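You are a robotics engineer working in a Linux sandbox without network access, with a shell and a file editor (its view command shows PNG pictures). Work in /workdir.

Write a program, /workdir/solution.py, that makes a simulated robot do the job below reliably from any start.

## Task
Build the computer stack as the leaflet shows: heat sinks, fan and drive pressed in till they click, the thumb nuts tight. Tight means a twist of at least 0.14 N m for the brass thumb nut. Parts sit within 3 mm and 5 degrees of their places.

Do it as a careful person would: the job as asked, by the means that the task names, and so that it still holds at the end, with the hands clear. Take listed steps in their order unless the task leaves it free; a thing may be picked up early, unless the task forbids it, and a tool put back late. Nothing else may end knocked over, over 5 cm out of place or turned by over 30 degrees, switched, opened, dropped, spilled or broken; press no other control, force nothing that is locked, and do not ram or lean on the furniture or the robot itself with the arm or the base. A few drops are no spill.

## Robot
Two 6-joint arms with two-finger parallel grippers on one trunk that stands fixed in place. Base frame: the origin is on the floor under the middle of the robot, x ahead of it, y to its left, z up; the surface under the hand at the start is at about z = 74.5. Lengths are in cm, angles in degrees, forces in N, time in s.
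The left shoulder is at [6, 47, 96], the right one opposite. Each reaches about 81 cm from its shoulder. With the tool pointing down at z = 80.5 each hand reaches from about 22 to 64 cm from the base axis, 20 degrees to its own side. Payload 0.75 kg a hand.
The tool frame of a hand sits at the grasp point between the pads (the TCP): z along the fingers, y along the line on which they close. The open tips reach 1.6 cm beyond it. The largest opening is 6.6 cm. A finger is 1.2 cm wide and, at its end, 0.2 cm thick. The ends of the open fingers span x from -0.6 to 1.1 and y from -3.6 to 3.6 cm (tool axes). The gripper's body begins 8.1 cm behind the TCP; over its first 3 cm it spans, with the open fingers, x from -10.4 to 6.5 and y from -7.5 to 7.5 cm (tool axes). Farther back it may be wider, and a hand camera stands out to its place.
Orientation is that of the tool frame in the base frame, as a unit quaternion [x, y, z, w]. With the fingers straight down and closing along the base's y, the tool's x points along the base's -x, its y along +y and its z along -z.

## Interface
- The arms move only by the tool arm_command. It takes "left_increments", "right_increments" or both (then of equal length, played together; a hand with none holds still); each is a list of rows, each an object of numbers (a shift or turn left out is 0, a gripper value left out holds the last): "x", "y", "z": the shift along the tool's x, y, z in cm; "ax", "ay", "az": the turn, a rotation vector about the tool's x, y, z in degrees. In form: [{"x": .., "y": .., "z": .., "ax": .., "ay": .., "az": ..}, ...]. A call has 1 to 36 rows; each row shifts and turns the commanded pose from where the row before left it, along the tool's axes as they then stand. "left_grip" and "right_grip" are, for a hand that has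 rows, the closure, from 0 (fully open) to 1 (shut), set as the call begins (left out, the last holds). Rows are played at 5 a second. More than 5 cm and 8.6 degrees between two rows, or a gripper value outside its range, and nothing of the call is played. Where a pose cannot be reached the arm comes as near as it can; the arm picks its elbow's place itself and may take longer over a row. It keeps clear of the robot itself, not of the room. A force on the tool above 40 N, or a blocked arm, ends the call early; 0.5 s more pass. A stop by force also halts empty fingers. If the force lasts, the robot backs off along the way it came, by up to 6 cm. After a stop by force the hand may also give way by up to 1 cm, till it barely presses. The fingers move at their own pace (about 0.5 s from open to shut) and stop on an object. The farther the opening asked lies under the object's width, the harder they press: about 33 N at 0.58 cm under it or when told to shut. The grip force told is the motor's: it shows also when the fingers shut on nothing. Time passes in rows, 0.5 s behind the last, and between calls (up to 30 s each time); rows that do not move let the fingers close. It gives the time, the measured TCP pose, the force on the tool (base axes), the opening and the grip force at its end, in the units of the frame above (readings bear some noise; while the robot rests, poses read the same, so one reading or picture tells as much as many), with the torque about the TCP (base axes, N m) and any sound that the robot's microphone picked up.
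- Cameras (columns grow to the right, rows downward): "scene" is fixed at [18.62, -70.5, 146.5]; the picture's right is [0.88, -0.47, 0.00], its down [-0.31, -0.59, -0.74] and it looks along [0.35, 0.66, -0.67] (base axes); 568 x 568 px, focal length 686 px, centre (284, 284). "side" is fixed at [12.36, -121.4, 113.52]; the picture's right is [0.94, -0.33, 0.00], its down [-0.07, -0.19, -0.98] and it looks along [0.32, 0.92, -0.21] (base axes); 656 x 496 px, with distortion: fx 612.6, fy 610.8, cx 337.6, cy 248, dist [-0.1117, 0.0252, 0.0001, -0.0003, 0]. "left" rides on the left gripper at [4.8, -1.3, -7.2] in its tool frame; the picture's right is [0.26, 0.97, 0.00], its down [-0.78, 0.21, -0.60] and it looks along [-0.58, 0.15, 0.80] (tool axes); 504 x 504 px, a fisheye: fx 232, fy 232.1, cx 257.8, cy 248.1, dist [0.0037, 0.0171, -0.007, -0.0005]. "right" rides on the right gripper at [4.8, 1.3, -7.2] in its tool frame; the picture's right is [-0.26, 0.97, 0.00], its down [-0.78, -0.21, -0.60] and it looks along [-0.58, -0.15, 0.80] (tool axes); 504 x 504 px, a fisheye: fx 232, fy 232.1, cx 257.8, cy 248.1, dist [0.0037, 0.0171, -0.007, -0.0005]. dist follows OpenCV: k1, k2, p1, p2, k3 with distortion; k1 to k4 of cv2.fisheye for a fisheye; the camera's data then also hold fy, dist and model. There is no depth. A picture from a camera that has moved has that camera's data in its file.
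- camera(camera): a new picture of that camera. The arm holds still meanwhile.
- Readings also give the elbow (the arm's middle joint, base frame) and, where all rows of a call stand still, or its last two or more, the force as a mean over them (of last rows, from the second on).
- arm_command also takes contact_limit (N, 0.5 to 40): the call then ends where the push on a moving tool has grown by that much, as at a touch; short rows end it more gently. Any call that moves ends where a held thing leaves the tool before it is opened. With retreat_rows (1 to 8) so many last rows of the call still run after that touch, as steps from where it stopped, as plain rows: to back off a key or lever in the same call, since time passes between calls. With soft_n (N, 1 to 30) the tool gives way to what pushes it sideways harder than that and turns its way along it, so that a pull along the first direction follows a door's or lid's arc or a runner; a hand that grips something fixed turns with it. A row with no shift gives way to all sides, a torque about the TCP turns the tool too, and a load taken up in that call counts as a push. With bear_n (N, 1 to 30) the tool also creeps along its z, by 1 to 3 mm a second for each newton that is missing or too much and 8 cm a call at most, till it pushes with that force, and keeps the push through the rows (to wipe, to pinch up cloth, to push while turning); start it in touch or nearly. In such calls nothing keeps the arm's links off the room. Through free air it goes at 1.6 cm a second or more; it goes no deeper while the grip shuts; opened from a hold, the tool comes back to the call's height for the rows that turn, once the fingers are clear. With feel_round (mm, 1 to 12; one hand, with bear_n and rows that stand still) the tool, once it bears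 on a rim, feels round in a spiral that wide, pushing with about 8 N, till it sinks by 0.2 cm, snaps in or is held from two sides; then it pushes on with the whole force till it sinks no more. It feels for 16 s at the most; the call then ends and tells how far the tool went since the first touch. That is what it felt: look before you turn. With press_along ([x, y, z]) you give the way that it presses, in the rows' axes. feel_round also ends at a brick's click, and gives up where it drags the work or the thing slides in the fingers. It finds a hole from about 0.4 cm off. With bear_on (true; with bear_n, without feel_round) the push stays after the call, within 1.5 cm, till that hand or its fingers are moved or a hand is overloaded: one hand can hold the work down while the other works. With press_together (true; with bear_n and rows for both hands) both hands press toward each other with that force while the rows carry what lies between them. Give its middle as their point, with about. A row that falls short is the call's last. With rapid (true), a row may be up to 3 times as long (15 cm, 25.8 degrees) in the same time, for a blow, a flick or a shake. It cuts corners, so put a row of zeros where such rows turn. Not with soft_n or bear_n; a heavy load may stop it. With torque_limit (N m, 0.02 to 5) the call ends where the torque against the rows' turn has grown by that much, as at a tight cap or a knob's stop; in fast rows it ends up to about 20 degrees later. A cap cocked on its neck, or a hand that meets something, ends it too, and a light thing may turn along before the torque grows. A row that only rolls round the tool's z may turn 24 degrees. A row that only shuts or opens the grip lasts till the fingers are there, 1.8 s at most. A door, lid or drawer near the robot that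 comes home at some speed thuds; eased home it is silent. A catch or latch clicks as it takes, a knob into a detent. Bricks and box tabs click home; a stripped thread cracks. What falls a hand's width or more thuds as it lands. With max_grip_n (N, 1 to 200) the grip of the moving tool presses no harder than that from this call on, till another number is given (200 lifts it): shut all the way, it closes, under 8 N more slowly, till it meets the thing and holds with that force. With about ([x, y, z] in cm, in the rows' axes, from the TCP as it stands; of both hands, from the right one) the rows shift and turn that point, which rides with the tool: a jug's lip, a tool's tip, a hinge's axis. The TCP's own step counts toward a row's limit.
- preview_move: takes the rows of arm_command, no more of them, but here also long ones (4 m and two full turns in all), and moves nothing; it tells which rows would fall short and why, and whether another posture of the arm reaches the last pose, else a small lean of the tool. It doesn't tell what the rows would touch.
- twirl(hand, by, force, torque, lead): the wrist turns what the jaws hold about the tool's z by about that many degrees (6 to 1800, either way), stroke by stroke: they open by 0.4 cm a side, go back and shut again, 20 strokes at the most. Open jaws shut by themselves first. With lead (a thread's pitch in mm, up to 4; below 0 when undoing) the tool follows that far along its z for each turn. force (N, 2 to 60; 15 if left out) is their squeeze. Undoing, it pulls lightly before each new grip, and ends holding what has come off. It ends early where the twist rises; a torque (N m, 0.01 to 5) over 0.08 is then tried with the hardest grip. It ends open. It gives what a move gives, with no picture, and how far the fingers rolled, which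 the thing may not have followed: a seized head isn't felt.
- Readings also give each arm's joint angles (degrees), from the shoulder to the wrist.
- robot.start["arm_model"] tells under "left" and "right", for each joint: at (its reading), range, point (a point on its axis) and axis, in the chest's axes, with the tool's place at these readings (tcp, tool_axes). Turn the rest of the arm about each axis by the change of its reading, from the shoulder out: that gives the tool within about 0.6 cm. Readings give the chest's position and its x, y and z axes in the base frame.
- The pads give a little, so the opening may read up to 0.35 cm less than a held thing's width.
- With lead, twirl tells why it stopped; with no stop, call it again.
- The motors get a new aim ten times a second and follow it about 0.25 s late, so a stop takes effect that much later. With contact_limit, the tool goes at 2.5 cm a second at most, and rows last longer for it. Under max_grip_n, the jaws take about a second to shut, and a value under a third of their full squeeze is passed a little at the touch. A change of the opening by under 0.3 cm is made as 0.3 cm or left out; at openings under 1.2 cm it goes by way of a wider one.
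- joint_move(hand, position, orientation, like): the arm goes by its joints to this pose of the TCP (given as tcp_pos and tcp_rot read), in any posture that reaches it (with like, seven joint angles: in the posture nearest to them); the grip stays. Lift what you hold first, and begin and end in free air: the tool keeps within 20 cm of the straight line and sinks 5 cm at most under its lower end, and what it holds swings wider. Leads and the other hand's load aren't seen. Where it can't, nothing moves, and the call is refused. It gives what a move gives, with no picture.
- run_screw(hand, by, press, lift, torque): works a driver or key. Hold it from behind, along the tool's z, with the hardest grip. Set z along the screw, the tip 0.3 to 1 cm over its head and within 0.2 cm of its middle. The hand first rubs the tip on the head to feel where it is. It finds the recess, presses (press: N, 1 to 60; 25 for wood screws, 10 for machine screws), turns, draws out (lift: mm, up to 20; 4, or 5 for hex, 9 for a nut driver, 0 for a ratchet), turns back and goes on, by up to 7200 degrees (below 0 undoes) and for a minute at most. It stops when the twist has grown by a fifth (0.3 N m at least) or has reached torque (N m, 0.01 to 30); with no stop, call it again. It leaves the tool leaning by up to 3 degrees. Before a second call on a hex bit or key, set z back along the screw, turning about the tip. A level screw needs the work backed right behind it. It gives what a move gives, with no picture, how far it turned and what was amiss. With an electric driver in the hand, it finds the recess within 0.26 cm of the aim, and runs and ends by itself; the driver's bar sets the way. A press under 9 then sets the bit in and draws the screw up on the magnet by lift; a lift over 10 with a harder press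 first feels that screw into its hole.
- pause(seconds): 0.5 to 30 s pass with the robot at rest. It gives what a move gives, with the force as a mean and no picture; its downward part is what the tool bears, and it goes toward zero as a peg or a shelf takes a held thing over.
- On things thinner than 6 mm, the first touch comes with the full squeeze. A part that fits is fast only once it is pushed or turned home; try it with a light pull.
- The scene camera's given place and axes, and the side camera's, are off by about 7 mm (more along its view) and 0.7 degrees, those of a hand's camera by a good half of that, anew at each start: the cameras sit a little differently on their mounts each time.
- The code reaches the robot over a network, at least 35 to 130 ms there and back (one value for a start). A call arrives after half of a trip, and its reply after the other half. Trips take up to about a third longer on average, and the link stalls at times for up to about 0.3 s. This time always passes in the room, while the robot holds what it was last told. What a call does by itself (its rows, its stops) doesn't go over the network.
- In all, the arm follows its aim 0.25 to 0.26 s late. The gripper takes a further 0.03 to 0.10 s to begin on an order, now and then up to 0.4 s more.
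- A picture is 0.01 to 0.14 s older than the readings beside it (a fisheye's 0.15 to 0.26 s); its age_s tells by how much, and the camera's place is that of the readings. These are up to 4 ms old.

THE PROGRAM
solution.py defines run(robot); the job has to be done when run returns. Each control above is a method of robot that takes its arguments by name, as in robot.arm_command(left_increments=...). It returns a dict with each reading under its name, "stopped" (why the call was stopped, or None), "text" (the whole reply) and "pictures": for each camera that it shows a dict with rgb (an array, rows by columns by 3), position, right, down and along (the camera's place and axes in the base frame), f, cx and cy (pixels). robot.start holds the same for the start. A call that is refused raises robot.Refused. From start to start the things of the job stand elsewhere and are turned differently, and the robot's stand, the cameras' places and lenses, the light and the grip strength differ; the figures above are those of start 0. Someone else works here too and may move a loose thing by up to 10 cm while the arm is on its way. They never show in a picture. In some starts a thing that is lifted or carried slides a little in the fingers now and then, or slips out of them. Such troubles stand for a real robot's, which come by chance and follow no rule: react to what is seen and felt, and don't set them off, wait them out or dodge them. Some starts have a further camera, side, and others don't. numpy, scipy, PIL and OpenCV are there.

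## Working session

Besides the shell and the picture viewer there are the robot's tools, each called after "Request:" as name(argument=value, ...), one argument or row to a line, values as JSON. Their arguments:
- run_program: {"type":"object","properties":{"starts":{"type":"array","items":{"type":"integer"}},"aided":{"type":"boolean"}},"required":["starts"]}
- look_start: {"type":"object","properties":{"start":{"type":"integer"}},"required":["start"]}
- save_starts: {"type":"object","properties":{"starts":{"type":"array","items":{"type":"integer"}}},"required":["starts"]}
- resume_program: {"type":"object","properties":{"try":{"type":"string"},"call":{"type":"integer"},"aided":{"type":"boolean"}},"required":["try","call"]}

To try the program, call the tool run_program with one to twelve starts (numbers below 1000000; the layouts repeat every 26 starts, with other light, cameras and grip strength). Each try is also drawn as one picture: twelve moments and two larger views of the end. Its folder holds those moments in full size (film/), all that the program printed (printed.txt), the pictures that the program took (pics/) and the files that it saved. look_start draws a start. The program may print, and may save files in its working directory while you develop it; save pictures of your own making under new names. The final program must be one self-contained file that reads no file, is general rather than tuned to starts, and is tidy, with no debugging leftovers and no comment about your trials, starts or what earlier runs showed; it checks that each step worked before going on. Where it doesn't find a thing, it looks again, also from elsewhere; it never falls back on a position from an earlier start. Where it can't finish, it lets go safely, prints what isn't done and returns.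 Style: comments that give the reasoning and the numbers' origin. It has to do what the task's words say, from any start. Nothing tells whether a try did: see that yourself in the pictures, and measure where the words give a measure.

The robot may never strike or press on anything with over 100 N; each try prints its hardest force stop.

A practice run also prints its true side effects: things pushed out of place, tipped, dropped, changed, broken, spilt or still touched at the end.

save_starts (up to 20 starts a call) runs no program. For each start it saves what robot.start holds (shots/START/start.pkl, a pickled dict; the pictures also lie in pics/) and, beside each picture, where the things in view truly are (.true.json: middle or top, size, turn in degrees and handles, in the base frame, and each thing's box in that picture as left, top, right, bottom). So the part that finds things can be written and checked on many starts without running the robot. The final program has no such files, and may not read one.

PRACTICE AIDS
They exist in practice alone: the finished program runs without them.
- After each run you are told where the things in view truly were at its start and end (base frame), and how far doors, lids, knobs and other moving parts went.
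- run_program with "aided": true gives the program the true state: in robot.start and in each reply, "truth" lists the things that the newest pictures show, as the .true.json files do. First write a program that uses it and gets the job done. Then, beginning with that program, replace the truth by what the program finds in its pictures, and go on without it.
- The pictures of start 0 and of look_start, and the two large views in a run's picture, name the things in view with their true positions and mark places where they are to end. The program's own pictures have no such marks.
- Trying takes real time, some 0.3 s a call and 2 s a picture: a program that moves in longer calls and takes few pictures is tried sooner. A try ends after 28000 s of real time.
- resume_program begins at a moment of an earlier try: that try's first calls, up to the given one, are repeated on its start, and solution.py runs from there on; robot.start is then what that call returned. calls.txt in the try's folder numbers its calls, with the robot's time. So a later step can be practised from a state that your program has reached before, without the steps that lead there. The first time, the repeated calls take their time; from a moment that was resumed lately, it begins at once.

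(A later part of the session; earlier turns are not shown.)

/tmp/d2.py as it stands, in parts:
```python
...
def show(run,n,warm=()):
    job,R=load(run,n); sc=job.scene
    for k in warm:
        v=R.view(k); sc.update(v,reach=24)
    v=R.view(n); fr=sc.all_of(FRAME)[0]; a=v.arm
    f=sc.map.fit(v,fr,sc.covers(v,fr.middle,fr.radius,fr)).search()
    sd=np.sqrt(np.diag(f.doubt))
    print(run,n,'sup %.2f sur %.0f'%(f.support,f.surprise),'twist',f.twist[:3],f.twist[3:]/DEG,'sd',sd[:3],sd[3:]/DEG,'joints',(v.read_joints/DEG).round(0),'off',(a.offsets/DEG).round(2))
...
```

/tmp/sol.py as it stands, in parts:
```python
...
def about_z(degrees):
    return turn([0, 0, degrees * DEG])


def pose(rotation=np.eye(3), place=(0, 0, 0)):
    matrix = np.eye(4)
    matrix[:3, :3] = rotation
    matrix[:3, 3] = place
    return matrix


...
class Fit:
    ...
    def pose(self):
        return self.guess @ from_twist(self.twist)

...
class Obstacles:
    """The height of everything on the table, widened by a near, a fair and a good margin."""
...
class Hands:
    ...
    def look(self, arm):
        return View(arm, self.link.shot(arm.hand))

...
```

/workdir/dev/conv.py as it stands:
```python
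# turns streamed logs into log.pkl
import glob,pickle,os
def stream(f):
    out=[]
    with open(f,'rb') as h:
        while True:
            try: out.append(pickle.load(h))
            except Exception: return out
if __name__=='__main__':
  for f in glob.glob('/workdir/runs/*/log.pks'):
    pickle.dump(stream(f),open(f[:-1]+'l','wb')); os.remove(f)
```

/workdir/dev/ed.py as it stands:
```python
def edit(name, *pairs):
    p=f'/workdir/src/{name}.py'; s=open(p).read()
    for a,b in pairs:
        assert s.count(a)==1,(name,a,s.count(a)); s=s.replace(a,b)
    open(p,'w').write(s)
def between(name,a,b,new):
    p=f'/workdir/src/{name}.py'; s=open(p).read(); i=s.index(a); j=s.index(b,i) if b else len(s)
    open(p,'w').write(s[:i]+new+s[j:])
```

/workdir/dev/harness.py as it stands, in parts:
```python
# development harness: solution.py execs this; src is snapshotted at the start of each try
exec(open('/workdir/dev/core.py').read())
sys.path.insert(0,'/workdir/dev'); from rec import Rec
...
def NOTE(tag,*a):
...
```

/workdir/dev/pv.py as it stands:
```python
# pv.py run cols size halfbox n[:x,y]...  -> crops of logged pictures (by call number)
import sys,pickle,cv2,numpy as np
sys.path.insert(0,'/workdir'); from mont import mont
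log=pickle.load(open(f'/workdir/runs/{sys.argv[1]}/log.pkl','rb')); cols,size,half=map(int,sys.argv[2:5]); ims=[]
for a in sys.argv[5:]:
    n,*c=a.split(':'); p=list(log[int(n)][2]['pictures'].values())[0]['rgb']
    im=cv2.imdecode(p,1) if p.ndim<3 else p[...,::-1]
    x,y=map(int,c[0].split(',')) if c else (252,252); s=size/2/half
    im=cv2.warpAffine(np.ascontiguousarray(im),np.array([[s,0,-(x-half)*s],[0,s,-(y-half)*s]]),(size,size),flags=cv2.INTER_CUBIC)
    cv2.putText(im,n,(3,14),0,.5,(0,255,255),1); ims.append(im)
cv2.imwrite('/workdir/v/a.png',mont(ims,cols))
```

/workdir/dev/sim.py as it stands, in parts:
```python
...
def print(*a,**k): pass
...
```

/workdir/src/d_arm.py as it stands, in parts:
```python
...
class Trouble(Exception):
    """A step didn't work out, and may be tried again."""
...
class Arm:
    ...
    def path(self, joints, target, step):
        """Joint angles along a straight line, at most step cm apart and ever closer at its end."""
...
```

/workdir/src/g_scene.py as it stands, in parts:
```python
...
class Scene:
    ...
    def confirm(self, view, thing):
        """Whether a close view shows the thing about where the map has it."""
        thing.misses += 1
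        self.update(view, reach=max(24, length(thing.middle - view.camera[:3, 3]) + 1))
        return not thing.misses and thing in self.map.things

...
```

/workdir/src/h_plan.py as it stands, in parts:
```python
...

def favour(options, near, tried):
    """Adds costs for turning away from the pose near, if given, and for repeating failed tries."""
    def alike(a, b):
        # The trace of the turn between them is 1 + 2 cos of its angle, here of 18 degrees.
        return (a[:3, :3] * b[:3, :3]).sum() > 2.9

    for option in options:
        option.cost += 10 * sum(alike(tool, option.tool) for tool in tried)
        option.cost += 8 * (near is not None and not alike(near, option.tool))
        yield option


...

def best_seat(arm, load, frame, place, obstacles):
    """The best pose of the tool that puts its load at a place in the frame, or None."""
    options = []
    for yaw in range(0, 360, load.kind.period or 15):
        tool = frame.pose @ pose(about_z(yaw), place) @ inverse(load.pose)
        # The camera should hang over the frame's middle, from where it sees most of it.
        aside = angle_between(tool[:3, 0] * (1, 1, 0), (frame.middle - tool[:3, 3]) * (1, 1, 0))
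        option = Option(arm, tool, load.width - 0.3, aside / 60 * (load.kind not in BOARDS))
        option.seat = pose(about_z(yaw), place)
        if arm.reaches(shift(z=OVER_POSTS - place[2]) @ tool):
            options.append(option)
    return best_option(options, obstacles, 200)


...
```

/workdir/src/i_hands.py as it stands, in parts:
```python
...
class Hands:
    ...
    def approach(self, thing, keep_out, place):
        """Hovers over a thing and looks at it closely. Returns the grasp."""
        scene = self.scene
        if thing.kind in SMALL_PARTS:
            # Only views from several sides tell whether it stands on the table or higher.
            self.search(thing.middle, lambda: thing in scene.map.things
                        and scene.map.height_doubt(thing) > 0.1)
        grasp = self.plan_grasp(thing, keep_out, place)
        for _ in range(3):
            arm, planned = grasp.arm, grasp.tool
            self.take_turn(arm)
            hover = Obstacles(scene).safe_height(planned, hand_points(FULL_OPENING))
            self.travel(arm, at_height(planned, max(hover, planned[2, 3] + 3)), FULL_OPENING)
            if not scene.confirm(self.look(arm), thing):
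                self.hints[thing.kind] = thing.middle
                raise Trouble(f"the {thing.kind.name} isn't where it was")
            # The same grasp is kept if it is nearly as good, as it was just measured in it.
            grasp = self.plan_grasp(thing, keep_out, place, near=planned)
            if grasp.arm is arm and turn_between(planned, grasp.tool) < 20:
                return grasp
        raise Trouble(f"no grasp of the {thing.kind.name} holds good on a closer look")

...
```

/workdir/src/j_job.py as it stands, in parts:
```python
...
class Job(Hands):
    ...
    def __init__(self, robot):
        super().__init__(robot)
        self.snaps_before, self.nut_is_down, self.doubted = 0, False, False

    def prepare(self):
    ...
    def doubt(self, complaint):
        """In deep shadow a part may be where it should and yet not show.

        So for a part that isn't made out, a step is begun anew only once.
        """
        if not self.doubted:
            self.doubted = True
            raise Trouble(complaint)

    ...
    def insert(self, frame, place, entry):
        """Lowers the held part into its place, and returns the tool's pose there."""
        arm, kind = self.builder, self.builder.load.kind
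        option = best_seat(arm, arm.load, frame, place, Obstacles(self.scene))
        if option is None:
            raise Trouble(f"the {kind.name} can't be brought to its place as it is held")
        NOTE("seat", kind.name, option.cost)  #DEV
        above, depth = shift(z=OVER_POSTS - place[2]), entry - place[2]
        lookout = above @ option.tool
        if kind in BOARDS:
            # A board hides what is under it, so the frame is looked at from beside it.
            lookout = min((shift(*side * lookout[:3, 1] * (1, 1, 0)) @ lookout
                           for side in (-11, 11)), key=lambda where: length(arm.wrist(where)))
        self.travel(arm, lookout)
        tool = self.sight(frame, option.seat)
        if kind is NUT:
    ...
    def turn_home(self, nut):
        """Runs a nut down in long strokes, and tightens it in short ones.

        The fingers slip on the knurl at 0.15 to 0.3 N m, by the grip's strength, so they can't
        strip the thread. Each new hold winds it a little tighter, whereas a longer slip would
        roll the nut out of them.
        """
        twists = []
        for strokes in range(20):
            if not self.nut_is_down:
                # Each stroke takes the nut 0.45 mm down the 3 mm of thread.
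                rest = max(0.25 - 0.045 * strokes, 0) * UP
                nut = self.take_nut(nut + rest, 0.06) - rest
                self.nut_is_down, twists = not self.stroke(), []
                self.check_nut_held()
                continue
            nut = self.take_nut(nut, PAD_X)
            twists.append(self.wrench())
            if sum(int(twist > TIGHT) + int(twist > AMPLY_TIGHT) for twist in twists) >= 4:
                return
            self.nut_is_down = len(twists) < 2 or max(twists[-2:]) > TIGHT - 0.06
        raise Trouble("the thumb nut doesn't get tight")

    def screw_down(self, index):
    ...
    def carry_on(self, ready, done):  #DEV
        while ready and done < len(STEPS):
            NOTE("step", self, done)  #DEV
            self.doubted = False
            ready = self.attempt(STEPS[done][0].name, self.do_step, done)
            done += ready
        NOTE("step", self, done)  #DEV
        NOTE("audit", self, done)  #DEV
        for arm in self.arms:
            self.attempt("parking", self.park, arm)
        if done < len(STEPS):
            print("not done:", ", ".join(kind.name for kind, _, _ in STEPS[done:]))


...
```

```bash
cd /workdir && cat > /tmp/e.py <<'E'
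import sys; sys.path.insert(0,'/workdir/dev')
from ed import *
edit('j_job',("""        \"\"\"In deep shadow a part may be where it should and yet not show.

        So for a part that isn't made out, a step is begun anew only once.
        \"\"\"
""","""        \"\"\"Begins a step anew, but only once, after a check that may fail with all being well.

        In deep shadow a part doesn't show, and weak fingers slip before they prove a twist.
        \"\"\"
"""),
("""        raise Trouble("the thumb nut doesn't get tight")
""","""        self.doubt("the thumb nut doesn't get tight")
        print(f"not done: a thumb nut took a twist of only {max(twists, default=0):.2f} N m")
"""),
("""        self.snaps_before, self.nut_is_down, self.doubted = 0, False, False
""","""        self.snaps_before, self.nut_is_down = 0, False
        self.doubted, self.seats_tried = False, []
"""),
("""            self.doubted = False
""","""            self.doubted, self.seats_tried = False, []
"""),
("""best_seat(arm, arm.load, frame, place, Obstacles(self.scene))
""","""best_seat(arm, arm.load, frame, place, Obstacles(self.scene), self.seats_tried)
"""),
("""        NOTE("seat", kind.name, option.cost)  #DEV
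""","""        self.seats_tried.append(option.tool)
        NOTE("seat", kind.name, option.cost)  #DEV
"""))
edit('h_plan',('''def favour(options, near, tried):
    """Adds costs for turning away from the pose near, if given, and for repeating failed tries."""
    def alike(a, b):
        # The trace of the turn between them is 1 + 2 cos of its angle, here of 18 degrees.
        return (a[:3, :3] * b[:3, :3]).sum() > 2.9

''','''def alike(a, b):
    """Whether two poses are turned alike. The trace is 1 + 2 cos of 18 degrees."""
    return (a[:3, :3] * b[:3, :3]).sum() > 2.9


def favour(options, near, tried):
    """Adds costs for turning away from the pose near, if given, and for repeating failed tries."""
'''),
('''def best_seat(arm, load, frame, place, obstacles):''','''def best_seat(arm, load, frame, place, obstacles, tried=()):'''),
('''        option.seat = pose(about_z(yaw), place)
''','''        option.cost += 3 * sum(alike(tool, other) for other in tried)
        option.seat = pose(about_z(yaw), place)
'''))
edit('i_hands',("""            if not scene.confirm(self.look(arm), thing):
""","""            if not scene.confirm(self.look(arm), thing):
                # It may merely be hidden from this side.
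                thing.tried.append(planned)
"""))
E
python /tmp/e.py; grep -l "arm was stopped" runs/0{38,39,41,43}*/notes.txt; for f in $(grep -l "arm was stopped" runs/0{38,41,43}*/notes.txt); do grep -B7 "trouble the arm was stopped" $f | grep -vE " (track|new|ring) " | cut -c1-140 | head -8; done
```

```text
runs/038_start101/notes.txt
runs/038_start103/notes.txt
runs/038_start106/notes.txt
565 t1539 move left [-13.6   11.03  -1.41] 0.00 [-7.7, 6.8, -3.2] 6.60
566 t1540 move left [ 0.08 -0.05  0.49] 0.00 [-16.1, 13.4, -2.8] 6.60
567 t1541 trouble the arm was stopped
257 t488 nudged drive sup 0.62 exp 95 sur 0 [ 0.18 -0.37 -0.03][-0. -0. -0.]
257 t488 load small heat sink sup 0.39 exp 21 sur 0 [ 0.16 -0.01 -0.11][-0.  -5.1  0.7] [0.28 0.02 2.22]
258 t490 move left [-1.2  -0.69 -0.53] 0.00 [-10.0, 10.4, 3.6] 1.27
259 t492 move left [ 0.36  0.42 -0.76] 0.00 [0.6, -0.6, -5.7] 1.27
260 t493 trouble the arm was stopped
--
364 t648 gap small heat sink 0.34 0.20
365 t650 move left [ 1.22  1.49 -0.69] 0.00 [0.7, -1.5, -5.8] 1.27
1052 t3114 move left [ 0.66 -0.93 -0.31] 0.00 [-3.2, 4.7, 0.7] 6.59
1054 t3118 move left [ 0.99 -0.73  0.59] 0.00 [6.9, -2.6, 0.2] 6.59
1055 t3120 move left [-0.24  0.14  0.25] 0.00 [-0.4, -0.7, -4.8] 6.59
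1056 t3120 trouble the arm was stoppedgrep: runs/039*/notes.txt: No such file or directory
```

Request:
run_program(
  starts=[157,158,159,160,161,162,163,164,165,166,167,168],
  aided=true,
)

```text
start 157: the program ran to its end; ended at 1959 s after 1102 calls; force stops 0; side effects: none; picture: runs/044_start157/film.png
truly, at the start (base frame, cm): stack frame middle [55.5, 2.7, 78.2], turned -175.0 degrees; main board middle [34.5, 43.7, 75.4], turned -116.0 degrees; add-on board middle [44.0, 34.5, 76.2], turned -95.0 degrees; vented top panel middle [53.2, 33.7, 75.8], turned -95.0 degrees; long spacer middle [40.8, -2.8, 76.0], turned 63.0 degrees; short spacer middle [64.0, 15.5, 75.6], turned -106.0 degrees; long spacer middle [54.3, 11.1, 76.0], turned -15.0 degrees; short spacer middle [53.4, 19.4, 75.6], turned 18.0 degrees; long spacer middle [44.9, -24.5, 76.0], turned 119.0 degrees; short spacer middle [41.5, -10.3, 75.6], turned 100.0 degrees; long spacer middle [66.0, -6.0, 76.0], turned 126.0 degrees; short spacer middle [31.1, 7.3, 75.6], turned -48.0 degrees; large heat sink middle [39.5, 20.3, 75.3], turned -93.0 degrees; small heat sink middle [58.4, -13.6, 75.2], turned -94.0 degrees; small fan middle [43.2, 8.2, 75.1], turned -119.0 degrees; finned drive middle [33.0, 18.8, 75.1], turned 22.0 degrees
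truly, at the end (base frame, cm): stack frame middle [39.5, 11.9, 78.2], turned 116.0 degrees; main board middle [39.4, 12.0, 77.1], turned 115.0 degrees; add-on board middle [39.5, 11.9, 79.1], turned 116.0 degrees; vented top panel middle [39.5, 11.9, 81.1], turned 115.0 degrees; long spacer middle [39.9, 5.9, 77.1], turned 94.0 degrees; short spacer middle [35.1, 16.0, 79.8], turned 38.0 degrees; long spacer middle [43.9, 7.9, 77.1], turned -142.0 degrees; short spacer middle [43.9, 7.8, 79.8], turned 168.0 degrees; long spacer middle [39.0, 17.9, 77.1], turned -81.0 degrees; short spacer middle [39.9, 5.9, 79.8], turned 23.0 degrees; long spacer middle [35.1, 16.0, 77.1], turned -88.0 degrees; short spacer middle [39.1, 18.0, 79.8], turned 67.0 degrees; large heat sink middle [39.0, 10.6, 77.3], turned -155.0 degrees; small heat sink middle [37.9, 14.8, 77.2], turned -65.0 degrees; small fan middle [40.5, 9.8, 79.4], turned 26.0 degrees; finned drive middle [38.3, 14.4, 79.4], turned 116.0 degrees
main board: the long spacer isn't where it was
thumb nut: the thumb nut has slid in the fingers
calls 1103 sim 1959 real 2259 cpu 301 mem 262

start 158: the program ran to its end; ended at 1646 s after 915 calls; force stops 0; side effects: none; picture: runs/044_start158/film.png
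truly, at the start (base frame, cm): stack frame middle [51.7, 20.3, 78.2], turned -93.0 degrees; main board middle [37.6, 51.3, 75.4], turned -93.0 degrees; add-on board middle [51.7, 39.1, 76.2], turned -86.0 degrees; vented top panel middle [60.9, 39.7, 75.8], turned -86.0 degrees; long spacer middle [37.8, 25.7, 76.0], turned 84.0 degrees; short spacer middle [54.0, -14.7, 75.6], turned 126.0 degrees; long spacer middle [33.5, -9.0, 76.0], turned 88.0 degrees; short spacer middle [64.8, 18.6, 75.6], turned 104.0 degrees; long spacer middle [41.0, 14.5, 76.0], turned -14.0 degrees; short spacer middle [40.5, 10.6, 75.6], turned -132.0 degrees; long spacer middle [52.4, 2.0, 76.6], turned 66.0 degrees; short spacer middle [55.4, 0.0, 76.2], turned 89.0 degrees; large heat sink middle [42.4, 29.0, 75.3], turned -112.0 degrees; small heat sink middle [31.7, 10.7, 75.2], turned 72.0 degrees; small fan middle [30.4, 32.0, 75.1], turned -68.0 degrees; finned drive middle [61.6, 11.7, 75.1], turned 26.0 degrees
truly, at the end (base frame, cm): stack frame middle [50.8, 21.9, 78.2], turned -126.0 degrees; main board middle [50.8, 21.9, 77.1], turned -126.0 degrees; add-on board middle [50.8, 22.0, 79.1], turned -127.0 degrees; vented top panel middle [50.8, 21.9, 81.1], turned -126.0 degrees; long spacer middle [52.4, 27.7, 77.1], turned -12.0 degrees; short spacer middle [45.7, 18.7, 79.8], turned 58.0 degrees; long spacer middle [55.8, 25.1, 77.1], turned 155.0 degrees; short spacer middle [55.9, 25.1, 79.8], turned 128.0 degrees; long spacer middle [45.7, 18.7, 77.1], turned 142.0 degrees; short spacer middle [52.3, 27.8, 79.8], turned 56.0 degrees; long spacer middle [49.3, 16.1, 77.1], turned -15.0 degrees; short spacer middle [49.3, 16.1, 79.8], turned 24.0 degrees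; large heat sink middle [52.2, 22.1, 77.3], turned 144.0 degrees; small heat sink middle [49.1, 19.2, 77.2], turned 144.0 degrees; small fan middle [52.2, 23.8, 79.4], turned 53.0 degrees; finned drive middle [49.2, 19.8, 79.4], turned 53.0 degrees
main board: the main board isn't where it was
thumb nut: the thumb nut can't be reached
thumb nut: the thumb nut can't be reached
calls 916 sim 1646 real 1978 cpu 230 mem 259

start 159: the program ran to its end; ended at 1736 s after 985 calls; force stops 0; side effects: none; picture: runs/044_start159/film.png
truly, at the start (base frame, cm): stack frame middle [55.6, 15.5, 78.2], turned 91.0 degrees; main board middle [36.5, 28.7, 75.4], turned -29.0 degrees; add-on board middle [42.8, 52.0, 76.2], turned -90.0 degrees; vented top panel middle [52.0, 51.9, 75.8], turned -90.0 degrees; long spacer middle [55.8, 41.7, 76.0], turned 59.0 degrees; short spacer middle [43.8, -0.7, 76.2], turned 59.0 degrees; long spacer middle [56.9, 3.2, 76.0], turned 1.0 degrees; short spacer middle [38.4, 17.8, 75.6], turned -97.0 degrees; long spacer middle [34.3, 19.3, 76.0], turned -7.0 degrees; short spacer middle [36.7, -8.7, 75.6], turned -24.0 degrees; long spacer middle [44.0, 34.0, 76.0], turned 178.0 degrees; short spacer middle [55.8, -0.2, 75.6], turned -102.0 degrees; large heat sink middle [48.7, 35.6, 75.3], turned 9.0 degrees; small heat sink middle [33.2, 5.6, 75.2], turned -91.0 degrees; small fan middle [27.3, 36.4, 75.1], turned -99.0 degrees; finned drive middle [35.0, -1.4, 75.1], turned -94.0 degrees
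truly, at the end (base frame, cm): stack frame middle [49.7, 26.0, 78.2], turned 88.0 degrees; main board middle [49.7, 26.0, 77.1], turned 88.0 degrees; add-on board middle [49.7, 26.0, 79.1], turned 88.0 degrees; vented top panel middle [49.7, 26.0, 81.1], turned -92.0 degrees; long spacer middle [52.1, 31.4, 77.1], turned 132.0 degrees; short spacer middle [47.3, 20.5, 79.8], turned 28.0 degrees; long spacer middle [47.7, 31.7, 77.1], turned -136.0 degrees; short spacer middle [51.7, 20.3, 79.8], turned 93.0 degrees; long spacer middle [51.7, 20.3, 77.1], turned -69.0 degrees; short spacer middle [52.1, 31.6, 79.8], turned 81.0 degrees; long spacer middle [47.4, 20.4, 77.1], turned -19.0 degrees; short spacer middle [47.7, 31.7, 79.8], turned 62.0 degrees; large heat sink middle [48.7, 25.0, 77.3], turned 88.0 degrees; small heat sink middle [49.6, 29.2, 77.2], turned -2.0 degrees; small fan middle [49.6, 23.7, 79.4], turned 178.0 degrees; finned drive middle [49.8, 28.7, 79.4], turned 88.0 degrees
thumb nut: the thumb nut slipped out of the fingers
calls 986 sim 1736 real 2156 cpu 236 mem 264

start 160: the program ran to its end; ended at 1945 s after 1113 calls; force stops 0; side effects: none; picture: runs/044_start160/film.png
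truly, at the start (base frame, cm): stack frame middle [51.1, 10.3, 78.2], turned 99.0 degrees; main board middle [39.9, 19.0, 76.5], turned 66.0 degrees; add-on board middle [46.3, 35.0, 76.2], turned -69.0 degrees; vented top panel middle [54.9, 38.3, 75.8], turned -69.0 degrees; long spacer middle [61.4, -17.8, 76.0], turned 40.0 degrees; short spacer middle [43.3, 5.8, 75.6], turned 61.0 degrees; long spacer middle [38.2, 6.0, 76.0], turned -27.0 degrees; short spacer middle [40.5, -21.6, 75.6], turned -61.0 degrees; long spacer middle [59.8, 12.6, 76.0], turned 85.0 degrees; short spacer middle [61.7, -23.0, 75.6], turned 85.0 degrees; long spacer middle [41.1, -16.9, 76.0], turned 42.0 degrees; short spacer middle [48.7, -24.3, 75.6], turned -96.0 degrees; large heat sink middle [29.0, -5.9, 75.3], turned 3.0 degrees; small heat sink middle [42.1, -13.4, 75.2], turned -106.0 degrees; small fan middle [37.6, 21.0, 75.1], turned -86.0 degrees; finned drive middle [37.5, 10.8, 75.1], turned -68.0 degrees
truly, at the end (base frame, cm): stack frame middle [48.0, 16.5, 78.2], turned 40.0 degrees; main board middle [48.0, 16.4, 77.1], turned 40.0 degrees; add-on board middle [48.0, 16.5, 79.1], turned 40.0 degrees; vented top panel middle [48.0, 16.4, 81.1], turned -140.0 degrees; long spacer middle [42.2, 14.6, 77.1], turned -51.0 degrees; short spacer middle [45.1, 11.2, 79.8], turned -125.0 degrees; long spacer middle [45.1, 11.2, 77.1], turned -110.0 degrees; short spacer middle [53.7, 18.3, 79.8], turned 8.0 degrees; long spacer middle [50.9, 21.7, 77.1], turned 158.0 degrees; short spacer middle [42.3, 14.6, 79.8], turned 20.0 degrees; long spacer middle [53.7, 18.4, 77.1], turned 127.0 degrees; short spacer middle [50.9, 21.7, 79.8], turned 33.0 degrees; large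 heat sink middle [46.6, 16.6, 77.3], turned 130.0 degrees; small heat sink middle [50.3, 18.6, 77.2], turned -140.0 degrees; small fan middle [46.2, 15.0, 79.4], turned 130.0 degrees; finned drive middle [50.1, 18.2, 79.4], turned 39.0 degrees
calls 1114 sim 1945 real 2161 cpu 243 mem 317

start 161: the program ran to its end; ended at 1869 s after 1057 calls; force stops 0; side effects: none; picture: runs/044_start161/film.png
truly, at the start (base frame, cm): stack frame middle [57.6, 13.7, 78.2], turned -118.0 degrees; main board middle [32.2, 41.7, 75.4], turned 75.0 degrees; add-on board middle [44.2, 32.3, 76.2], turned -90.0 degrees; vented top panel middle [53.4, 32.3, 75.8], turned -90.0 degrees; long spacer middle [54.2, -1.5, 76.0], turned 85.0 degrees; short spacer middle [58.1, -2.4, 75.6], turned -136.0 degrees; long spacer middle [50.1, -9.7, 76.6], turned -31.0 degrees; short spacer middle [61.7, -0.2, 75.6], turned 48.0 degrees; long spacer middle [51.0, -0.2, 76.0], turned -178.0 degrees; short spacer middle [45.2, 17.0, 75.6], turned 25.0 degrees; long spacer middle [30.7, 14.5, 76.0], turned -41.0 degrees; short spacer middle [41.0, -18.2, 75.6], turned -120.0 degrees; large heat sink middle [38.3, 13.8, 75.3], turned -46.0 degrees; small heat sink middle [33.9, -18.6, 75.2], turned -142.0 degrees; small fan middle [36.4, 20.7, 75.1], turned -70.0 degrees; finned drive middle [46.0, 5.0, 75.1], turned 110.0 degrees
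truly, at the end (base frame, cm): stack frame middle [47.8, 17.3, 78.2], turned -174.0 degrees; main board middle [47.8, 17.3, 77.1], turned -174.0 degrees; add-on board middle [47.9, 17.3, 79.1], turned -174.0 degrees; vented top panel middle [47.8, 17.3, 81.1], turned -174.0 degrees; long spacer middle [42.5, 14.4, 77.1], turned -18.0 degrees; short spacer middle [53.6, 15.7, 79.8], turned -84.0 degrees; long spacer middle [42.1, 18.9, 77.1], turned -144.0 degrees; short spacer middle [42.5, 14.5, 79.8], turned 24.0 degrees; long spacer middle [53.6, 15.7, 77.1], turned -141.0 degrees; short spacer middle [53.1, 20.0, 79.8], turned 176.0 degrees; long spacer middle [53.2, 20.1, 77.1], turned 37.0 degrees; short spacer middle [42.0, 18.9, 79.8], turned 111.0 degrees; large heat sink middle [48.9, 16.4, 77.3], turned -174.0 degrees; small heat sink middle [44.6, 16.7, 77.2], turned -84.0 degrees; small fan middle [50.1, 17.6, 79.4], turned 96.0 degrees; finned drive middle [45.2, 17.0, 79.4], turned -174.0 degrees
calls 1058 sim 1869 real 2197 cpu 269 mem 260

start 162: the program ran to its end; ended at 1775 s after 1037 calls; force stops 0; side effects: none; picture: runs/044_start162/film.png
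truly, at the start (base frame, cm): stack frame middle [52.0, 13.4, 78.2], turned -95.0 degrees; main board middle [33.6, 24.4, 76.2], turned -135.0 degrees; add-on board middle [46.2, 30.3, 76.2], turned -88.0 degrees; vented top panel middle [55.4, 30.6, 75.8], turned -88.0 degrees; long spacer middle [60.1, 21.3, 76.0], turned -40.0 degrees; short spacer middle [59.3, -19.3, 75.6], turned 107.0 degrees; long spacer middle [64.2, 12.0, 76.0], turned -49.0 degrees; short spacer middle [29.0, 7.6, 75.6], turned -126.0 degrees; long spacer middle [58.6, -3.9, 76.0], turned -77.0 degrees; short spacer middle [66.5, -25.9, 75.6], turned 37.0 degrees; long spacer middle [40.2, -3.0, 76.0], turned 36.0 degrees; short spacer middle [46.8, -0.3, 75.6], turned 114.0 degrees; large heat sink middle [30.6, -15.1, 75.3], turned 24.0 degrees; small heat sink middle [41.9, -24.0, 75.2], turned 140.0 degrees; small fan middle [35.4, 40.9, 75.1], turned -112.0 degrees; finned drive middle [40.2, 4.3, 75.1], turned 16.0 degrees
truly, at the end (base frame, cm): stack frame middle [42.7, 15.8, 78.2], turned -73.0 degrees; main board middle [42.7, 15.9, 77.1], turned -73.0 degrees; add-on board middle [42.8, 15.8, 79.1], turned -74.0 degrees; vented top panel middle [42.7, 15.8, 81.1], turned -73.0 degrees; long spacer middle [39.0, 20.5, 77.1], turned -101.0 degrees; short spacer middle [42.2, 9.9, 79.8], turned 94.0 degrees; long spacer middle [43.2, 21.8, 77.1], turned 122.0 degrees; short spacer middle [39.0, 20.6, 79.8], turned 85.0 degrees; long spacer middle [46.4, 11.1, 77.1], turned -75.0 degrees; short spacer middle [46.5, 11.1, 79.8], turned 35.0 degrees; long spacer middle [42.2, 9.9, 77.1], turned -4.0 degrees; short spacer middle [43.2, 21.8, 79.8], turned -130.0 degrees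; large heat sink middle [43.4, 17.1, 77.3], turned 107.0 degrees; small heat sink middle [43.8, 12.9, 77.2], turned 107.0 degrees; small fan middle [42.1, 18.0, 79.4], turned 16.0 degrees; finned drive middle [43.5, 13.2, 79.4], turned -74.0 degrees
calls 1038 sim 1774 real 2011 cpu 229 mem 261

start 163: the program ran to its end; ended at 1679 s after 996 calls; force stops 0; side effects: none; picture: runs/044_start163/film.png
truly, at the start (base frame, cm): stack frame middle [46.5, 7.8, 78.2], turned -166.0 degrees; main board middle [44.3, 34.1, 76.5], turned -101.0 degrees; add-on board middle [57.3, 36.5, 76.2], turned -79.0 degrees; vented top panel middle [66.3, 38.3, 75.8], turned -79.0 degrees; long spacer middle [39.1, 18.4, 76.0], turned 30.0 degrees; short spacer middle [28.6, 2.3, 75.6], turned -43.0 degrees; long spacer middle [29.7, -2.3, 76.0], turned 18.0 degrees; short spacer middle [37.4, -18.3, 75.6], turned -66.0 degrees; long spacer middle [52.1, -12.8, 76.6], turned 34.0 degrees; short spacer middle [58.9, 7.1, 75.6], turned 161.0 degrees; long spacer middle [38.7, -6.4, 76.0], turned -38.0 degrees; short spacer middle [57.4, 0.7, 75.6], turned -74.0 degrees; large heat sink middle [34.9, 25.0, 75.3], turned 164.0 degrees; small heat sink middle [51.6, 17.4, 75.2], turned 35.0 degrees; small fan middle [32.9, 15.6, 75.1], turned 118.0 degrees; finned drive middle [50.2, 25.6, 75.1], turned 70.0 degrees
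truly, at the end (base frame, cm): stack frame middle [43.2, 11.5, 78.2], turned -157.0 degrees; main board middle [43.2, 11.5, 77.1], turned -157.0 degrees; add-on board middle [43.2, 11.5, 79.1], turned -157.0 degrees; vented top panel middle [43.1, 11.5, 81.1], turned -158.0 degrees; long spacer middle [47.5, 15.6, 77.1], turned 118.0 degrees; short spacer middle [37.2, 11.4, 79.8], turned 113.0 degrees; long spacer middle [37.2, 11.4, 77.1], turned 173.0 degrees; short spacer middle [49.2, 11.6, 79.8], turned -31.0 degrees; long spacer middle [49.2, 11.6, 77.1], turned 88.0 degrees; short spacer middle [47.5, 15.7, 79.8], turned -6.0 degrees; long spacer middle [38.9, 7.4, 77.1], turned -111.0 degrees; short spacer middle [38.8, 7.3, 79.8], turned -152.0 degrees; large heat sink middle [44.5, 10.9, 77.3], turned 23.0 degrees; small heat sink middle [40.3, 10.0, 77.2], turned 23.0 degrees; small fan middle [45.3, 12.4, 79.4], turned -67.0 degrees; finned drive middle [40.7, 10.4, 79.4], turned -158.0 degrees
calls 997 sim 1679 real 2086 cpu 231 mem 261

start 164: the program ran to its end; ended at 1949 s after 1103 calls; force stops 0; side effects: none; picture: runs/044_start164/film.png
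truly, at the start (base frame, cm): stack frame middle [53.2, 4.9, 78.2], turned -80.0 degrees; main board middle [39.3, 7.9, 76.2], turned -86.0 degrees; add-on board middle [45.6, 24.3, 76.2], turned -93.0 degrees; vented top panel middle [54.8, 23.9, 75.8], turned -93.0 degrees; long spacer middle [45.3, 13.2, 76.0], turned -178.0 degrees; short spacer middle [38.3, -24.4, 75.6], turned -91.0 degrees; long spacer middle [55.7, -7.4, 76.0], turned 145.0 degrees; short spacer middle [28.8, 13.3, 75.6], turned -45.0 degrees; long spacer middle [48.9, -19.4, 76.6], turned 91.0 degrees; short spacer middle [57.0, -20.6, 75.6], turned 141.0 degrees; long spacer middle [44.0, 0.8, 76.0], turned 111.0 degrees; short spacer middle [49.1, -10.4, 75.6], turned -10.0 degrees; large heat sink middle [36.3, -0.3, 75.3], turned 116.0 degrees; small heat sink middle [45.1, -5.5, 75.2], turned -77.0 degrees; small fan middle [29.6, -13.7, 75.1], turned 176.0 degrees; finned drive middle [40.4, 13.6, 75.1], turned 65.0 degrees
truly, at the end (base frame, cm): stack frame middle [41.3, 11.9, 78.2], turned -53.0 degrees; main board middle [41.2, 11.9, 77.1], turned -53.0 degrees; add-on board middle [41.2, 11.9, 79.1], turned -53.0 degrees; vented top panel middle [41.3, 11.8, 81.1], turned 127.0 degrees; long spacer middle [36.2, 15.1, 77.1], turned 99.0 degrees; short spacer middle [39.6, 17.7, 79.8], turned 110.0 degrees; long spacer middle [46.4, 8.8, 77.1], turned -176.0 degrees; short spacer middle [36.1, 15.1, 79.8], turned 127.0 degrees; long spacer middle [42.9, 6.1, 77.1], turned 84.0 degrees; short spacer middle [46.4, 8.7, 79.8], turned -166.0 degrees; long spacer middle [39.6, 17.7, 77.1], turned -74.0 degrees; short spacer middle [42.9, 6.1, 79.8], turned -18.0 degrees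; large heat sink middle [41.4, 13.3, 77.3], turned -143.0 degrees; small heat sink middle [43.3, 9.5, 77.2], turned 128.0 degrees; small fan middle [39.8, 13.8, 79.4], turned -53.0 degrees; finned drive middle [42.8, 9.8, 79.4], turned 127.0 degrees
main board: the main board was in the way
calls 1104 sim 1949 real 2190 cpu 290 mem 270

start 165: the program ran to its end; ended at 1829 s after 1027 calls; force stops 0; side effects: none; picture: runs/044_start165/film.png
truly, at the start (base frame, cm): stack frame middle [49.5, 10.0, 78.2], turned -90.0 degrees; main board middle [36.4, 23.4, 75.4], turned -13.0 degrees; add-on board middle [41.3, 36.0, 76.2], turned -92.0 degrees; vented top panel middle [50.5, 35.8, 75.8], turned -92.0 degrees; long spacer middle [29.5, -17.9, 76.0], turned -94.0 degrees; short spacer middle [51.5, -12.6, 76.2], turned -172.0 degrees; long spacer middle [58.3, 20.9, 76.0], turned -126.0 degrees; short spacer middle [38.6, -12.7, 75.6], turned -124.0 degrees; long spacer middle [70.8, -19.7, 76.0], turned 101.0 degrees; short spacer middle [59.9, -7.3, 75.6], turned 168.0 degrees; long spacer middle [28.8, -14.1, 76.0], turned 175.0 degrees; short spacer middle [55.7, -15.0, 75.6], turned -126.0 degrees; large heat sink middle [41.8, 7.8, 75.3], turned 1.0 degrees; small heat sink middle [41.5, -17.6, 75.2], turned -79.0 degrees; small fan middle [58.8, 0.2, 75.1], turned -161.0 degrees; finned drive middle [36.7, 6.4, 75.1], turned -19.0 degrees
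truly, at the end (base frame, cm): stack frame middle [45.0, 17.7, 78.2], turned -117.0 degrees; main board middle [45.0, 17.7, 77.1], turned -117.0 degrees; add-on board middle [45.0, 17.8, 79.1], turned -117.0 degrees; vented top panel middle [44.9, 17.7, 81.1], turned -117.0 degrees; long spacer middle [49.4, 21.7, 77.1], turned -3.0 degrees; short spacer middle [45.6, 23.8, 79.8], turned -32.0 degrees; long spacer middle [45.6, 23.7, 77.1], turned 107.0 degrees; short spacer middle [40.5, 13.8, 79.8], turned -179.0 degrees; long spacer middle [44.4, 11.7, 77.1], turned 132.0 degrees; short spacer middle [44.4, 11.8, 79.8], turned 171.0 degrees; long spacer middle [40.5, 13.7, 77.1], turned 114.0 degrees; short spacer middle [49.5, 21.7, 79.8], turned 11.0 degrees; large heat sink middle [46.3, 18.2, 77.3], turned 63.0 degrees; small heat sink middle [43.7, 14.8, 77.2], turned -28.0 degrees; small fan middle [46.0, 19.8, 79.4], turned 63.0 degrees; finned drive middle [43.8, 15.4, 79.4], turned -117.0 degrees
small heat sink: the small heat sink isn't where it was
calls 1028 sim 1829 real 2083 cpu 246 mem 266

start 166: the program ran to its end; ended at 1647 s after 980 calls; force stops 0; side effects: none; picture: runs/044_start166/film.png
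truly, at the start (base frame, cm): stack frame middle [47.1, 28.7, 78.2], turned -91.0 degrees; main board middle [30.2, 37.9, 75.4], turned 162.0 degrees; add-on board middle [38.1, 50.8, 76.2], turned -79.0 degrees; vented top panel middle [47.2, 52.5, 75.8], turned -79.0 degrees; long spacer middle [35.7, 2.8, 76.6], turned 52.0 degrees; short spacer middle [51.6, -8.5, 75.6], turned 142.0 degrees; long spacer middle [58.3, -8.1, 76.0], turned 48.0 degrees; short spacer middle [26.5, 18.4, 75.6], turned -18.0 degrees; long spacer middle [27.0, 1.8, 76.0], turned -85.0 degrees; short spacer middle [30.8, 18.7, 75.6], turned 74.0 degrees; long spacer middle [50.5, 16.4, 76.0], turned -23.0 degrees; short spacer middle [59.1, 4.6, 75.6], turned -146.0 degrees; large heat sink middle [59.1, 24.5, 75.3], turned 32.0 degrees; small heat sink middle [59.0, -2.7, 75.2], turned 150.0 degrees; small fan middle [38.9, 20.1, 75.1], turned -97.0 degrees; finned drive middle [38.2, 31.0, 75.1], turned 8.0 degrees
truly, at the end (base frame, cm): stack frame middle [45.8, 29.6, 78.2], turned -122.0 degrees; main board middle [45.8, 29.5, 77.1], turned -123.0 degrees; add-on board middle [45.8, 29.6, 79.1], turned -123.0 degrees; vented top panel middle [45.8, 29.6, 81.1], turned -123.0 degrees; long spacer middle [47.0, 35.5, 77.1], turned -26.0 degrees; short spacer middle [50.7, 33.1, 79.8], turned -128.0 degrees; long spacer middle [44.7, 23.7, 77.1], turned -2.0 degrees; short spacer middle [47.0, 35.4, 79.8], turned 176.0 degrees; long spacer middle [41.0, 26.0, 77.1], turned 73.0 degrees; short spacer middle [40.9, 26.1, 79.8], turned -139.0 degrees; long spacer middle [50.7, 33.1, 77.1], turned 109.0 degrees; short spacer middle [44.7, 23.6, 79.8], turned 126.0 degrees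; large heat sink middle [47.2, 29.8, 77.3], turned 147.0 degrees; small heat sink middle [44.3, 26.7, 77.2], turned -123.0 degrees; small fan middle [47.1, 31.6, 79.4], turned 147.0 degrees; finned drive middle [44.4, 27.4, 79.4], turned -123.0 degrees
calls 981 sim 1647 real 1952 cpu 187 mem 262

start 167: the program ran to its end; ended at 2053 s after 1124 calls; force stops 0; side effects: none; picture: runs/044_start167/film.png
truly, at the start (base frame, cm): stack frame middle [43.3, 10.3, 78.2], turned -74.0 degrees; main board middle [25.0, 12.1, 76.7], turned -43.0 degrees; add-on board middle [38.0, 28.8, 76.2], turned -89.0 degrees; vented top panel middle [47.2, 29.0, 75.8], turned -89.0 degrees; long spacer middle [59.0, -3.6, 76.0], turned -115.0 degrees; short spacer middle [28.5, -1.1, 75.6], turned -167.0 degrees; long spacer middle [55.5, -2.0, 76.0], turned -134.0 degrees; short spacer middle [56.8, 6.4, 75.6], turned 0.0 degrees; long spacer middle [63.4, -8.9, 76.0], turned 20.0 degrees; short spacer middle [25.8, -19.1, 75.6], turned -150.0 degrees; long spacer middle [36.9, -22.9, 76.0], turned 73.0 degrees; short spacer middle [41.3, -3.4, 75.6], turned -99.0 degrees; large heat sink middle [30.4, -8.7, 75.3], turned 165.0 degrees; small heat sink middle [57.4, -25.3, 75.2], turned 75.0 degrees; small fan middle [26.8, 13.7, 75.1], turned -116.0 degrees; finned drive middle [58.2, 18.2, 75.1], turned 56.0 degrees
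truly, at the end (base frame, cm): stack frame middle [39.5, 12.7, 78.2], turned -103.0 degrees; main board middle [39.5, 12.7, 77.1], turned -104.0 degrees; add-on board middle [39.5, 12.8, 79.1], turned -103.0 degrees; vented top panel middle [39.5, 12.7, 81.1], turned -103.0 degrees; long spacer middle [40.4, 6.8, 77.1], turned -129.0 degrees; short spacer middle [38.6, 18.7, 79.8], turned 17.0 degrees; long spacer middle [36.1, 7.7, 77.1], turned -176.0 degrees; short spacer middle [40.3, 6.8, 79.8], turned -44.0 degrees; long spacer middle [42.9, 17.7, 77.1], turned 52.0 degrees; short spacer middle [36.1, 7.8, 79.8], turned 151.0 degrees; long spacer middle [38.6, 18.7, 77.1], turned -121.0 degrees; short spacer middle [42.9, 17.7, 79.8], turned -8.0 degrees; large heat sink middle [40.7, 13.5, 77.3], turned 76.0 degrees; small heat sink middle [38.9, 9.6, 77.2], turned -103.0 degrees; small fan middle [40.0, 15.0, 79.4], turned -13.0 degrees; finned drive middle [38.9, 10.2, 79.4], turned -103.0 degrees
calls 1125 sim 2053 real 2248 cpu 246 mem 311

start 168: the program ran to its end; ended at 1186 s after 657 calls; force stops 0; side effects: none; picture: runs/044_start168/film.png
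truly, at the start (base frame, cm): stack frame middle [44.7, 6.2, 78.2], turned -179.0 degrees; main board middle [32.4, 22.3, 75.4], turned 69.0 degrees; add-on board middle [52.2, 36.8, 76.2], turned -86.0 degrees; vented top panel middle [61.4, 37.5, 75.8], turned -86.0 degrees; long spacer middle [27.1, -12.4, 76.0], turned -17.0 degrees; short spacer middle [35.0, -13.3, 75.6], turned -39.0 degrees; long spacer middle [29.5, 1.3, 76.0], turned 147.0 degrees; short spacer middle [35.1, -16.8, 75.6], turned 67.0 degrees; long spacer middle [32.2, 5.5, 76.0], turned -133.0 degrees; short spacer middle [52.7, 16.6, 75.6], turned -141.0 degrees; long spacer middle [58.4, 6.7, 76.0], turned -112.0 degrees; short spacer middle [55.2, 11.2, 75.6], turned -18.0 degrees; large heat sink middle [61.9, 12.9, 75.3], turned -18.0 degrees; small heat sink middle [46.7, 17.8, 75.2], turned -37.0 degrees; small fan middle [44.6, 23.5, 75.1], turned -8.0 degrees; finned drive middle [41.4, 15.7, 75.1], turned 17.0 degrees
truly, at the end (base frame, cm): stack frame middle [40.0, 8.4, 78.2], turned -153.0 degrees; main board middle [39.9, 8.4, 77.1], turned -152.0 degrees; add-on board middle [40.0, 8.4, 79.1], turned -153.0 degrees; vented top panel middle [56.3, 32.9, 75.7], turned -102.0 degrees; long spacer middle [45.9, 9.0, 77.1], turned 42.0 degrees; short spacer middle [34.0, 7.8, 79.8], turned -120.0 degrees; long spacer middle [44.0, 12.9, 77.1], turned -93.0 degrees; short spacer middle [45.9, 9.0, 79.8], turned 138.0 degrees; long spacer middle [34.0, 7.7, 77.1], turned 44.0 degrees; short spacer middle [43.9, 12.9, 79.8], turned 35.0 degrees; long spacer middle [36.0, 3.8, 77.1], turned 157.0 degrees; short spacer middle [36.0, 3.9, 79.8], turned -168.0 degrees; large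 heat sink middle [41.3, 8.0, 77.3], turned -62.0 degrees; small heat sink middle [37.2, 6.7, 77.2], turned 118.0 degrees; small fan middle [42.0, 9.5, 79.3], turned 117.0 degrees; finned drive middle [37.6, 7.2, 79.3], turned 27.0 degrees
main board: the drive isn't where it was
top panel: the top panel slipped out of the fingers
top panel: the fingers missed the top panel
top panel: the fingers missed the top panel
top panel: the fingers missed the top panel
top panel: the fingers missed the top panel
top panel: the fingers missed the top panel
top panel: the fingers missed the top panel
top panel: the fingers missed the top panel
top panel: the fingers missed the top panel
top panel: the fingers missed the top panel
not done: top panel, thumb nut, thumb nut, thumb nut, thumb nut
calls 658 sim 1186 real 1499 cpu 240 mem 284
```

```bash
cd /workdir; python dev/conv.py 2>&1 | tail -1; awk '/step 14/{f=1} f' runs/044_start168/notes.txt | grep -vE " (call|new [lsfdt][oahrm]|track (thumb|frame)) ?" | cut -c1-140 | head -70
```

```text
494 t871 step 14
495 t878 move left [-0.09 -0.02  0.08] 0.00 [3.6, -0.8, 3.3] 6.60
496 t878 track top panel sup 0.86 exp 291 sur 2 True
496 t878 grasp left top panel [61.26 37.95 75.86] 0.02 0.47
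497 t880 move left [ 0.01 -0.11  0.11] 0.00 [-10.2, 1.5, 2.5] 6.60
498 t881 move left [ 0.04 -0.09  0.05] 0.00 [0.8, 0.9, 4.3] 6.60
499 t882 move left [-0.02  0.01 -0.03] 0.00 [7.3, -0.9, -2.0] 6.60
499 t882 settle 2 0.03 [-0.03  0.   -0.03]
500 t883 move left [-0.09 -0.01 -0.06] 0.00 [1.1, 0.2, 2.6] 6.60
501 t885 closed 5.79 5.90 [0.01 0.   0.17][-0.3  0.   0.1] True
502 t887 move left [-0.06  0.01 -0.38] 0.00 [-0.5, 0.1, -7.2] 5.79
503 t887 load top panel sup 0.70 exp 273 sur 0 [-0.   -0.    0.02][ 0.2 -0.1  0. ] [ 0.35 -0.    0.98]
503 t887 seat top panel 0.07
504 t890 move left [14.33 10.43 -2.72] 0.00 [-1.1, 0.1, -0.5] 0.00
505 t892 move left [-0.06  0.   -0.25] 0.00 [-0.1, 0.7, -5.5] 0.00
506 t893 trouble the top panel slipped out of the fingers
507 t897 move left [-0.17  0.01 -0.1 ] 0.00 [11.7, -4.8, -0.6] 6.60
508 t897 ring top panel 0.78
509 t904 move left [-0.03  0.12 -0.03] 0.00 [-11.2, 4.2, 1.8] 6.60
510 t904 track top panel sup 0.81 exp 291 sur 3 True
510 t904 grasp left top panel [55.57 33.57 75.69] 0.10 8.68
511 t906 move left [ 0.14 -0.02 -0.04] 0.00 [-11.6, 4.8, 3.0] 6.60
512 t907 move left [-0.01  0.02 -0.02] 0.00 [-0.1, 0.0, 1.7] 6.60
512 t907 settle 1 0.02 [-0.01  0.01 -0.02]
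513 t908 move left [-0.1  -0.11  0.45] 0.00 [-15.1, 5.1, 12.4] 6.60
514 t909 move left [-0.06 -0.12  0.64] 0.00 [-10.6, 2.9, 13.7] 6.60
515 t911 move left [-0.01 -0.12  0.84] 0.00 [-5.5, 1.1, 18.4] 6.60
515 t911 closed 6.60 5.90 [0. 0. 0.][0. 0. 0.] False
517 t914 move left [-0.11  0.02 -0.2 ] 0.00 [0.3, 0.4, -5.0] 6.60
518 t915 trouble the fingers missed the top panel
520 t924 move left [-0.18  0.07 -0.17] 0.00 [-5.6, 2.2, 2.6] 6.60
521 t924 track top panel sup 0.91 exp 291 sur 11 True
521 t924 grasp left top panel [55.55 33.55 75.71] 0.10 8.76
522 t926 move left [0.03 0.11 0.03] 0.00 [-11.1, 3.8, 3.2] 6.60
523 t927 move left [0.16 0.03 0.13] 0.00 [2.6, -0.6, 2.8] 6.60
524 t928 move left [-0.12  0.08  0.07] 0.00 [-9.6, 2.8, 2.0] 6.60
525 t929 move left [-0.01 -0.03  0.06] 0.00 [-8.7, 2.8, 2.1] 6.60
525 t929 settle 3 0.03 [-0.01 -0.03  0.06]
526 t931 move left [ 0.02 -0.18  0.41] 0.00 [-10.6, 2.9, 12.0] 6.60
527 t932 move left [ 0.08 -0.36  0.59] 0.00 [-14.7, 3.3, 15.5] 6.60
528 t934 move left [ 0.13 -0.36  0.78] 0.00 [-3.2, 0.1, 17.2] 6.60
528 t934 closed 6.60 5.90 [0. 0. 0.][0. 0. 0.] False
530 t937 move left [-0.09  0.09 -0.35] 0.00 [0.3, 0.1, -5.3] 6.60
531 t938 trouble the fingers missed the top panel
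532 t942 move left [0.   0.05 0.05] 0.00 [-0.5, 1.0, -5.6] 6.60
534 t946 move left [-0.09 -0.05  0.17] 0.00 [7.9, -2.7, 0.4] 6.60
536 t948 move left [ 0.06  0.02 -0.21] 0.00 [-8.1, 3.5, -2.6] 6.60
538 t950 move left [ 0.04 -0.11 -0.18] 0.00 [-10.7, 2.4, -0.8] 6.60
540 t954 move left [-0.04  0.02  0.04] 0.00 [-12.6, 10.5, -2.5] 6.60
542 t956 move left [-0.05 -0.02 -0.26] 0.00 [11.7, -10.3, 0.3] 6.60
544 t960 move left [-0.11 -0.01  0.14] 0.00 [5.4, -1.5, 2.1] 6.60
545 t964 move right [ 0.02 -0.01 -0.3 ] 0.00 [-5.3, -9.6, -2.0] 6.57
547 t967 move right [0.11 0.13 0.08] 0.00 [6.9, 6.5, 0.2] 6.57
549 t969 move right [ 0.05  0.01 -0.11] 0.00 [-8.2, -5.0, -3.1] 6.57
551 t971 move right [ 0.07 -0.12 -0.03] 0.00 [-9.7, -5.7, -1.1] 6.57
553 t973 move right [0.12 0.11 0.01] 0.00 [-11.9, -13.9, -4.2] 6.57
554 t973 track top panel sup 0.50 exp 234 sur 3 True
554 t973 track top panel sup 0.73 exp 236 sur 4 True
554 t973 track top panel sup 0.85 exp 291 sur 4 True
554 t973 track top panel sup 0.86 exp 291 sur 3 True
554 t973 nudged thumb nut sup 0.59 exp 25 sur 0 [ 0.17 -0.08 -0.43][-0. -0. -0.]
555 t995 move right [-0.22  0.06  0.15] 0.00 [4.8, 3.6, 1.5] 6.57
556 t1000 move left [-0.01  0.08 -0.2 ] 0.00 [-12.9, 4.9, 1.4] 6.60
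557 t1000 track top panel sup 0.81 exp 291 sur 9 True
557 t1000 grasp left top panel [55.6  33.53 75.71] 10.10 8.78
558 t1002 move left [-0.02  0.08 -0.26] 0.00 [5.5, -1.7, 2.8] 6.60
559 t1003 move left [0.18 0.02 0.13] 0.00 [2.9, -1.1, 0.4] 6.60
560 t1004 move left [-0.21  0.14 -0.05] 0.00 [6.6, -2.4, -0.2] 6.60
561 t1005 move left [ 0.07 -0.01  0.13] 0.00 [-9.6, 4.0, 0.6] 6.60
561 t1005 settle 3 0.08 [ 0.08 -0.01  0.13]
```

```bash
cd /workdir && python dev/pv.py 044_start168 3 380 252 496 508 510 521 536 557 | tail -1; ls runs/044_start168/film | head -20; grep -E " grasp " runs/044_start168/notes.txt | tail -9 | cut -c1-100; grep -n "RACK" src/*.py | head
```

```text
00_0s.png
01_26s.png
02_105s.png
03_137s.png
04_214s.png
05_269s.png
06_376s.png
07_465s.png
08_641s.png
09_795s.png
10_1056s.png
11_1186s.png
510 t904 grasp left top panel [55.57 33.57 75.69] 0.10 8.68
521 t924 grasp left top panel [55.55 33.55 75.71] 0.10 8.76
557 t1000 grasp left top panel [55.6  33.53 75.71] 10.10 8.78
570 t1023 grasp left top panel [55.78 33.47 75.71] 10.09 8.72
580 t1036 grasp left top panel [55.84 33.47 75.7 ] 20.09 8.69
591 t1056 grasp left top panel [55.87 33.45 75.71] 20.09 8.70
625 t1134 grasp left top panel [56.03 33.4  75.71] 30.09 8.74
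636 t1154 grasp left top panel [56.08 33.37 75.7 ] 30.09 8.67
647 t1168 grasp left top panel [56.21 33.34 75.69] 40.09 8.63
src/f_finder.py:5:RACK = 1.2   # the height on which the long boards wait
src/f_finder.py:178:    middle, yaw, long, wide = blob.rectangle(max(RACK, 5.5 * np.sin(tilt * DEG)))
src/g_scene.py:280:            level, unsure = (RACK, 0.8) if kind in BOARDS else (0, 0.02) if (
src/g_scene.py:300:        heights = np.minimum(self.floor.heights, RACK)
src/g_scene.py:305:        levels = np.where(levels > 0, levels, cv2.dilate(heights.clip(0, RACK), disc(2.0 / CELL)))
  File "/workdir/dev/pv.py", line 6, in <module>
    n,*c=a.split(':'); p=list(log[int(n)][2]['pictures'].values())[0]['rgb']
                         ~~~~~~~~~~~~~~~~~~~~~~~~~~~~~~~~~~~~~~~~~^^^
IndexError: list index out of range
```

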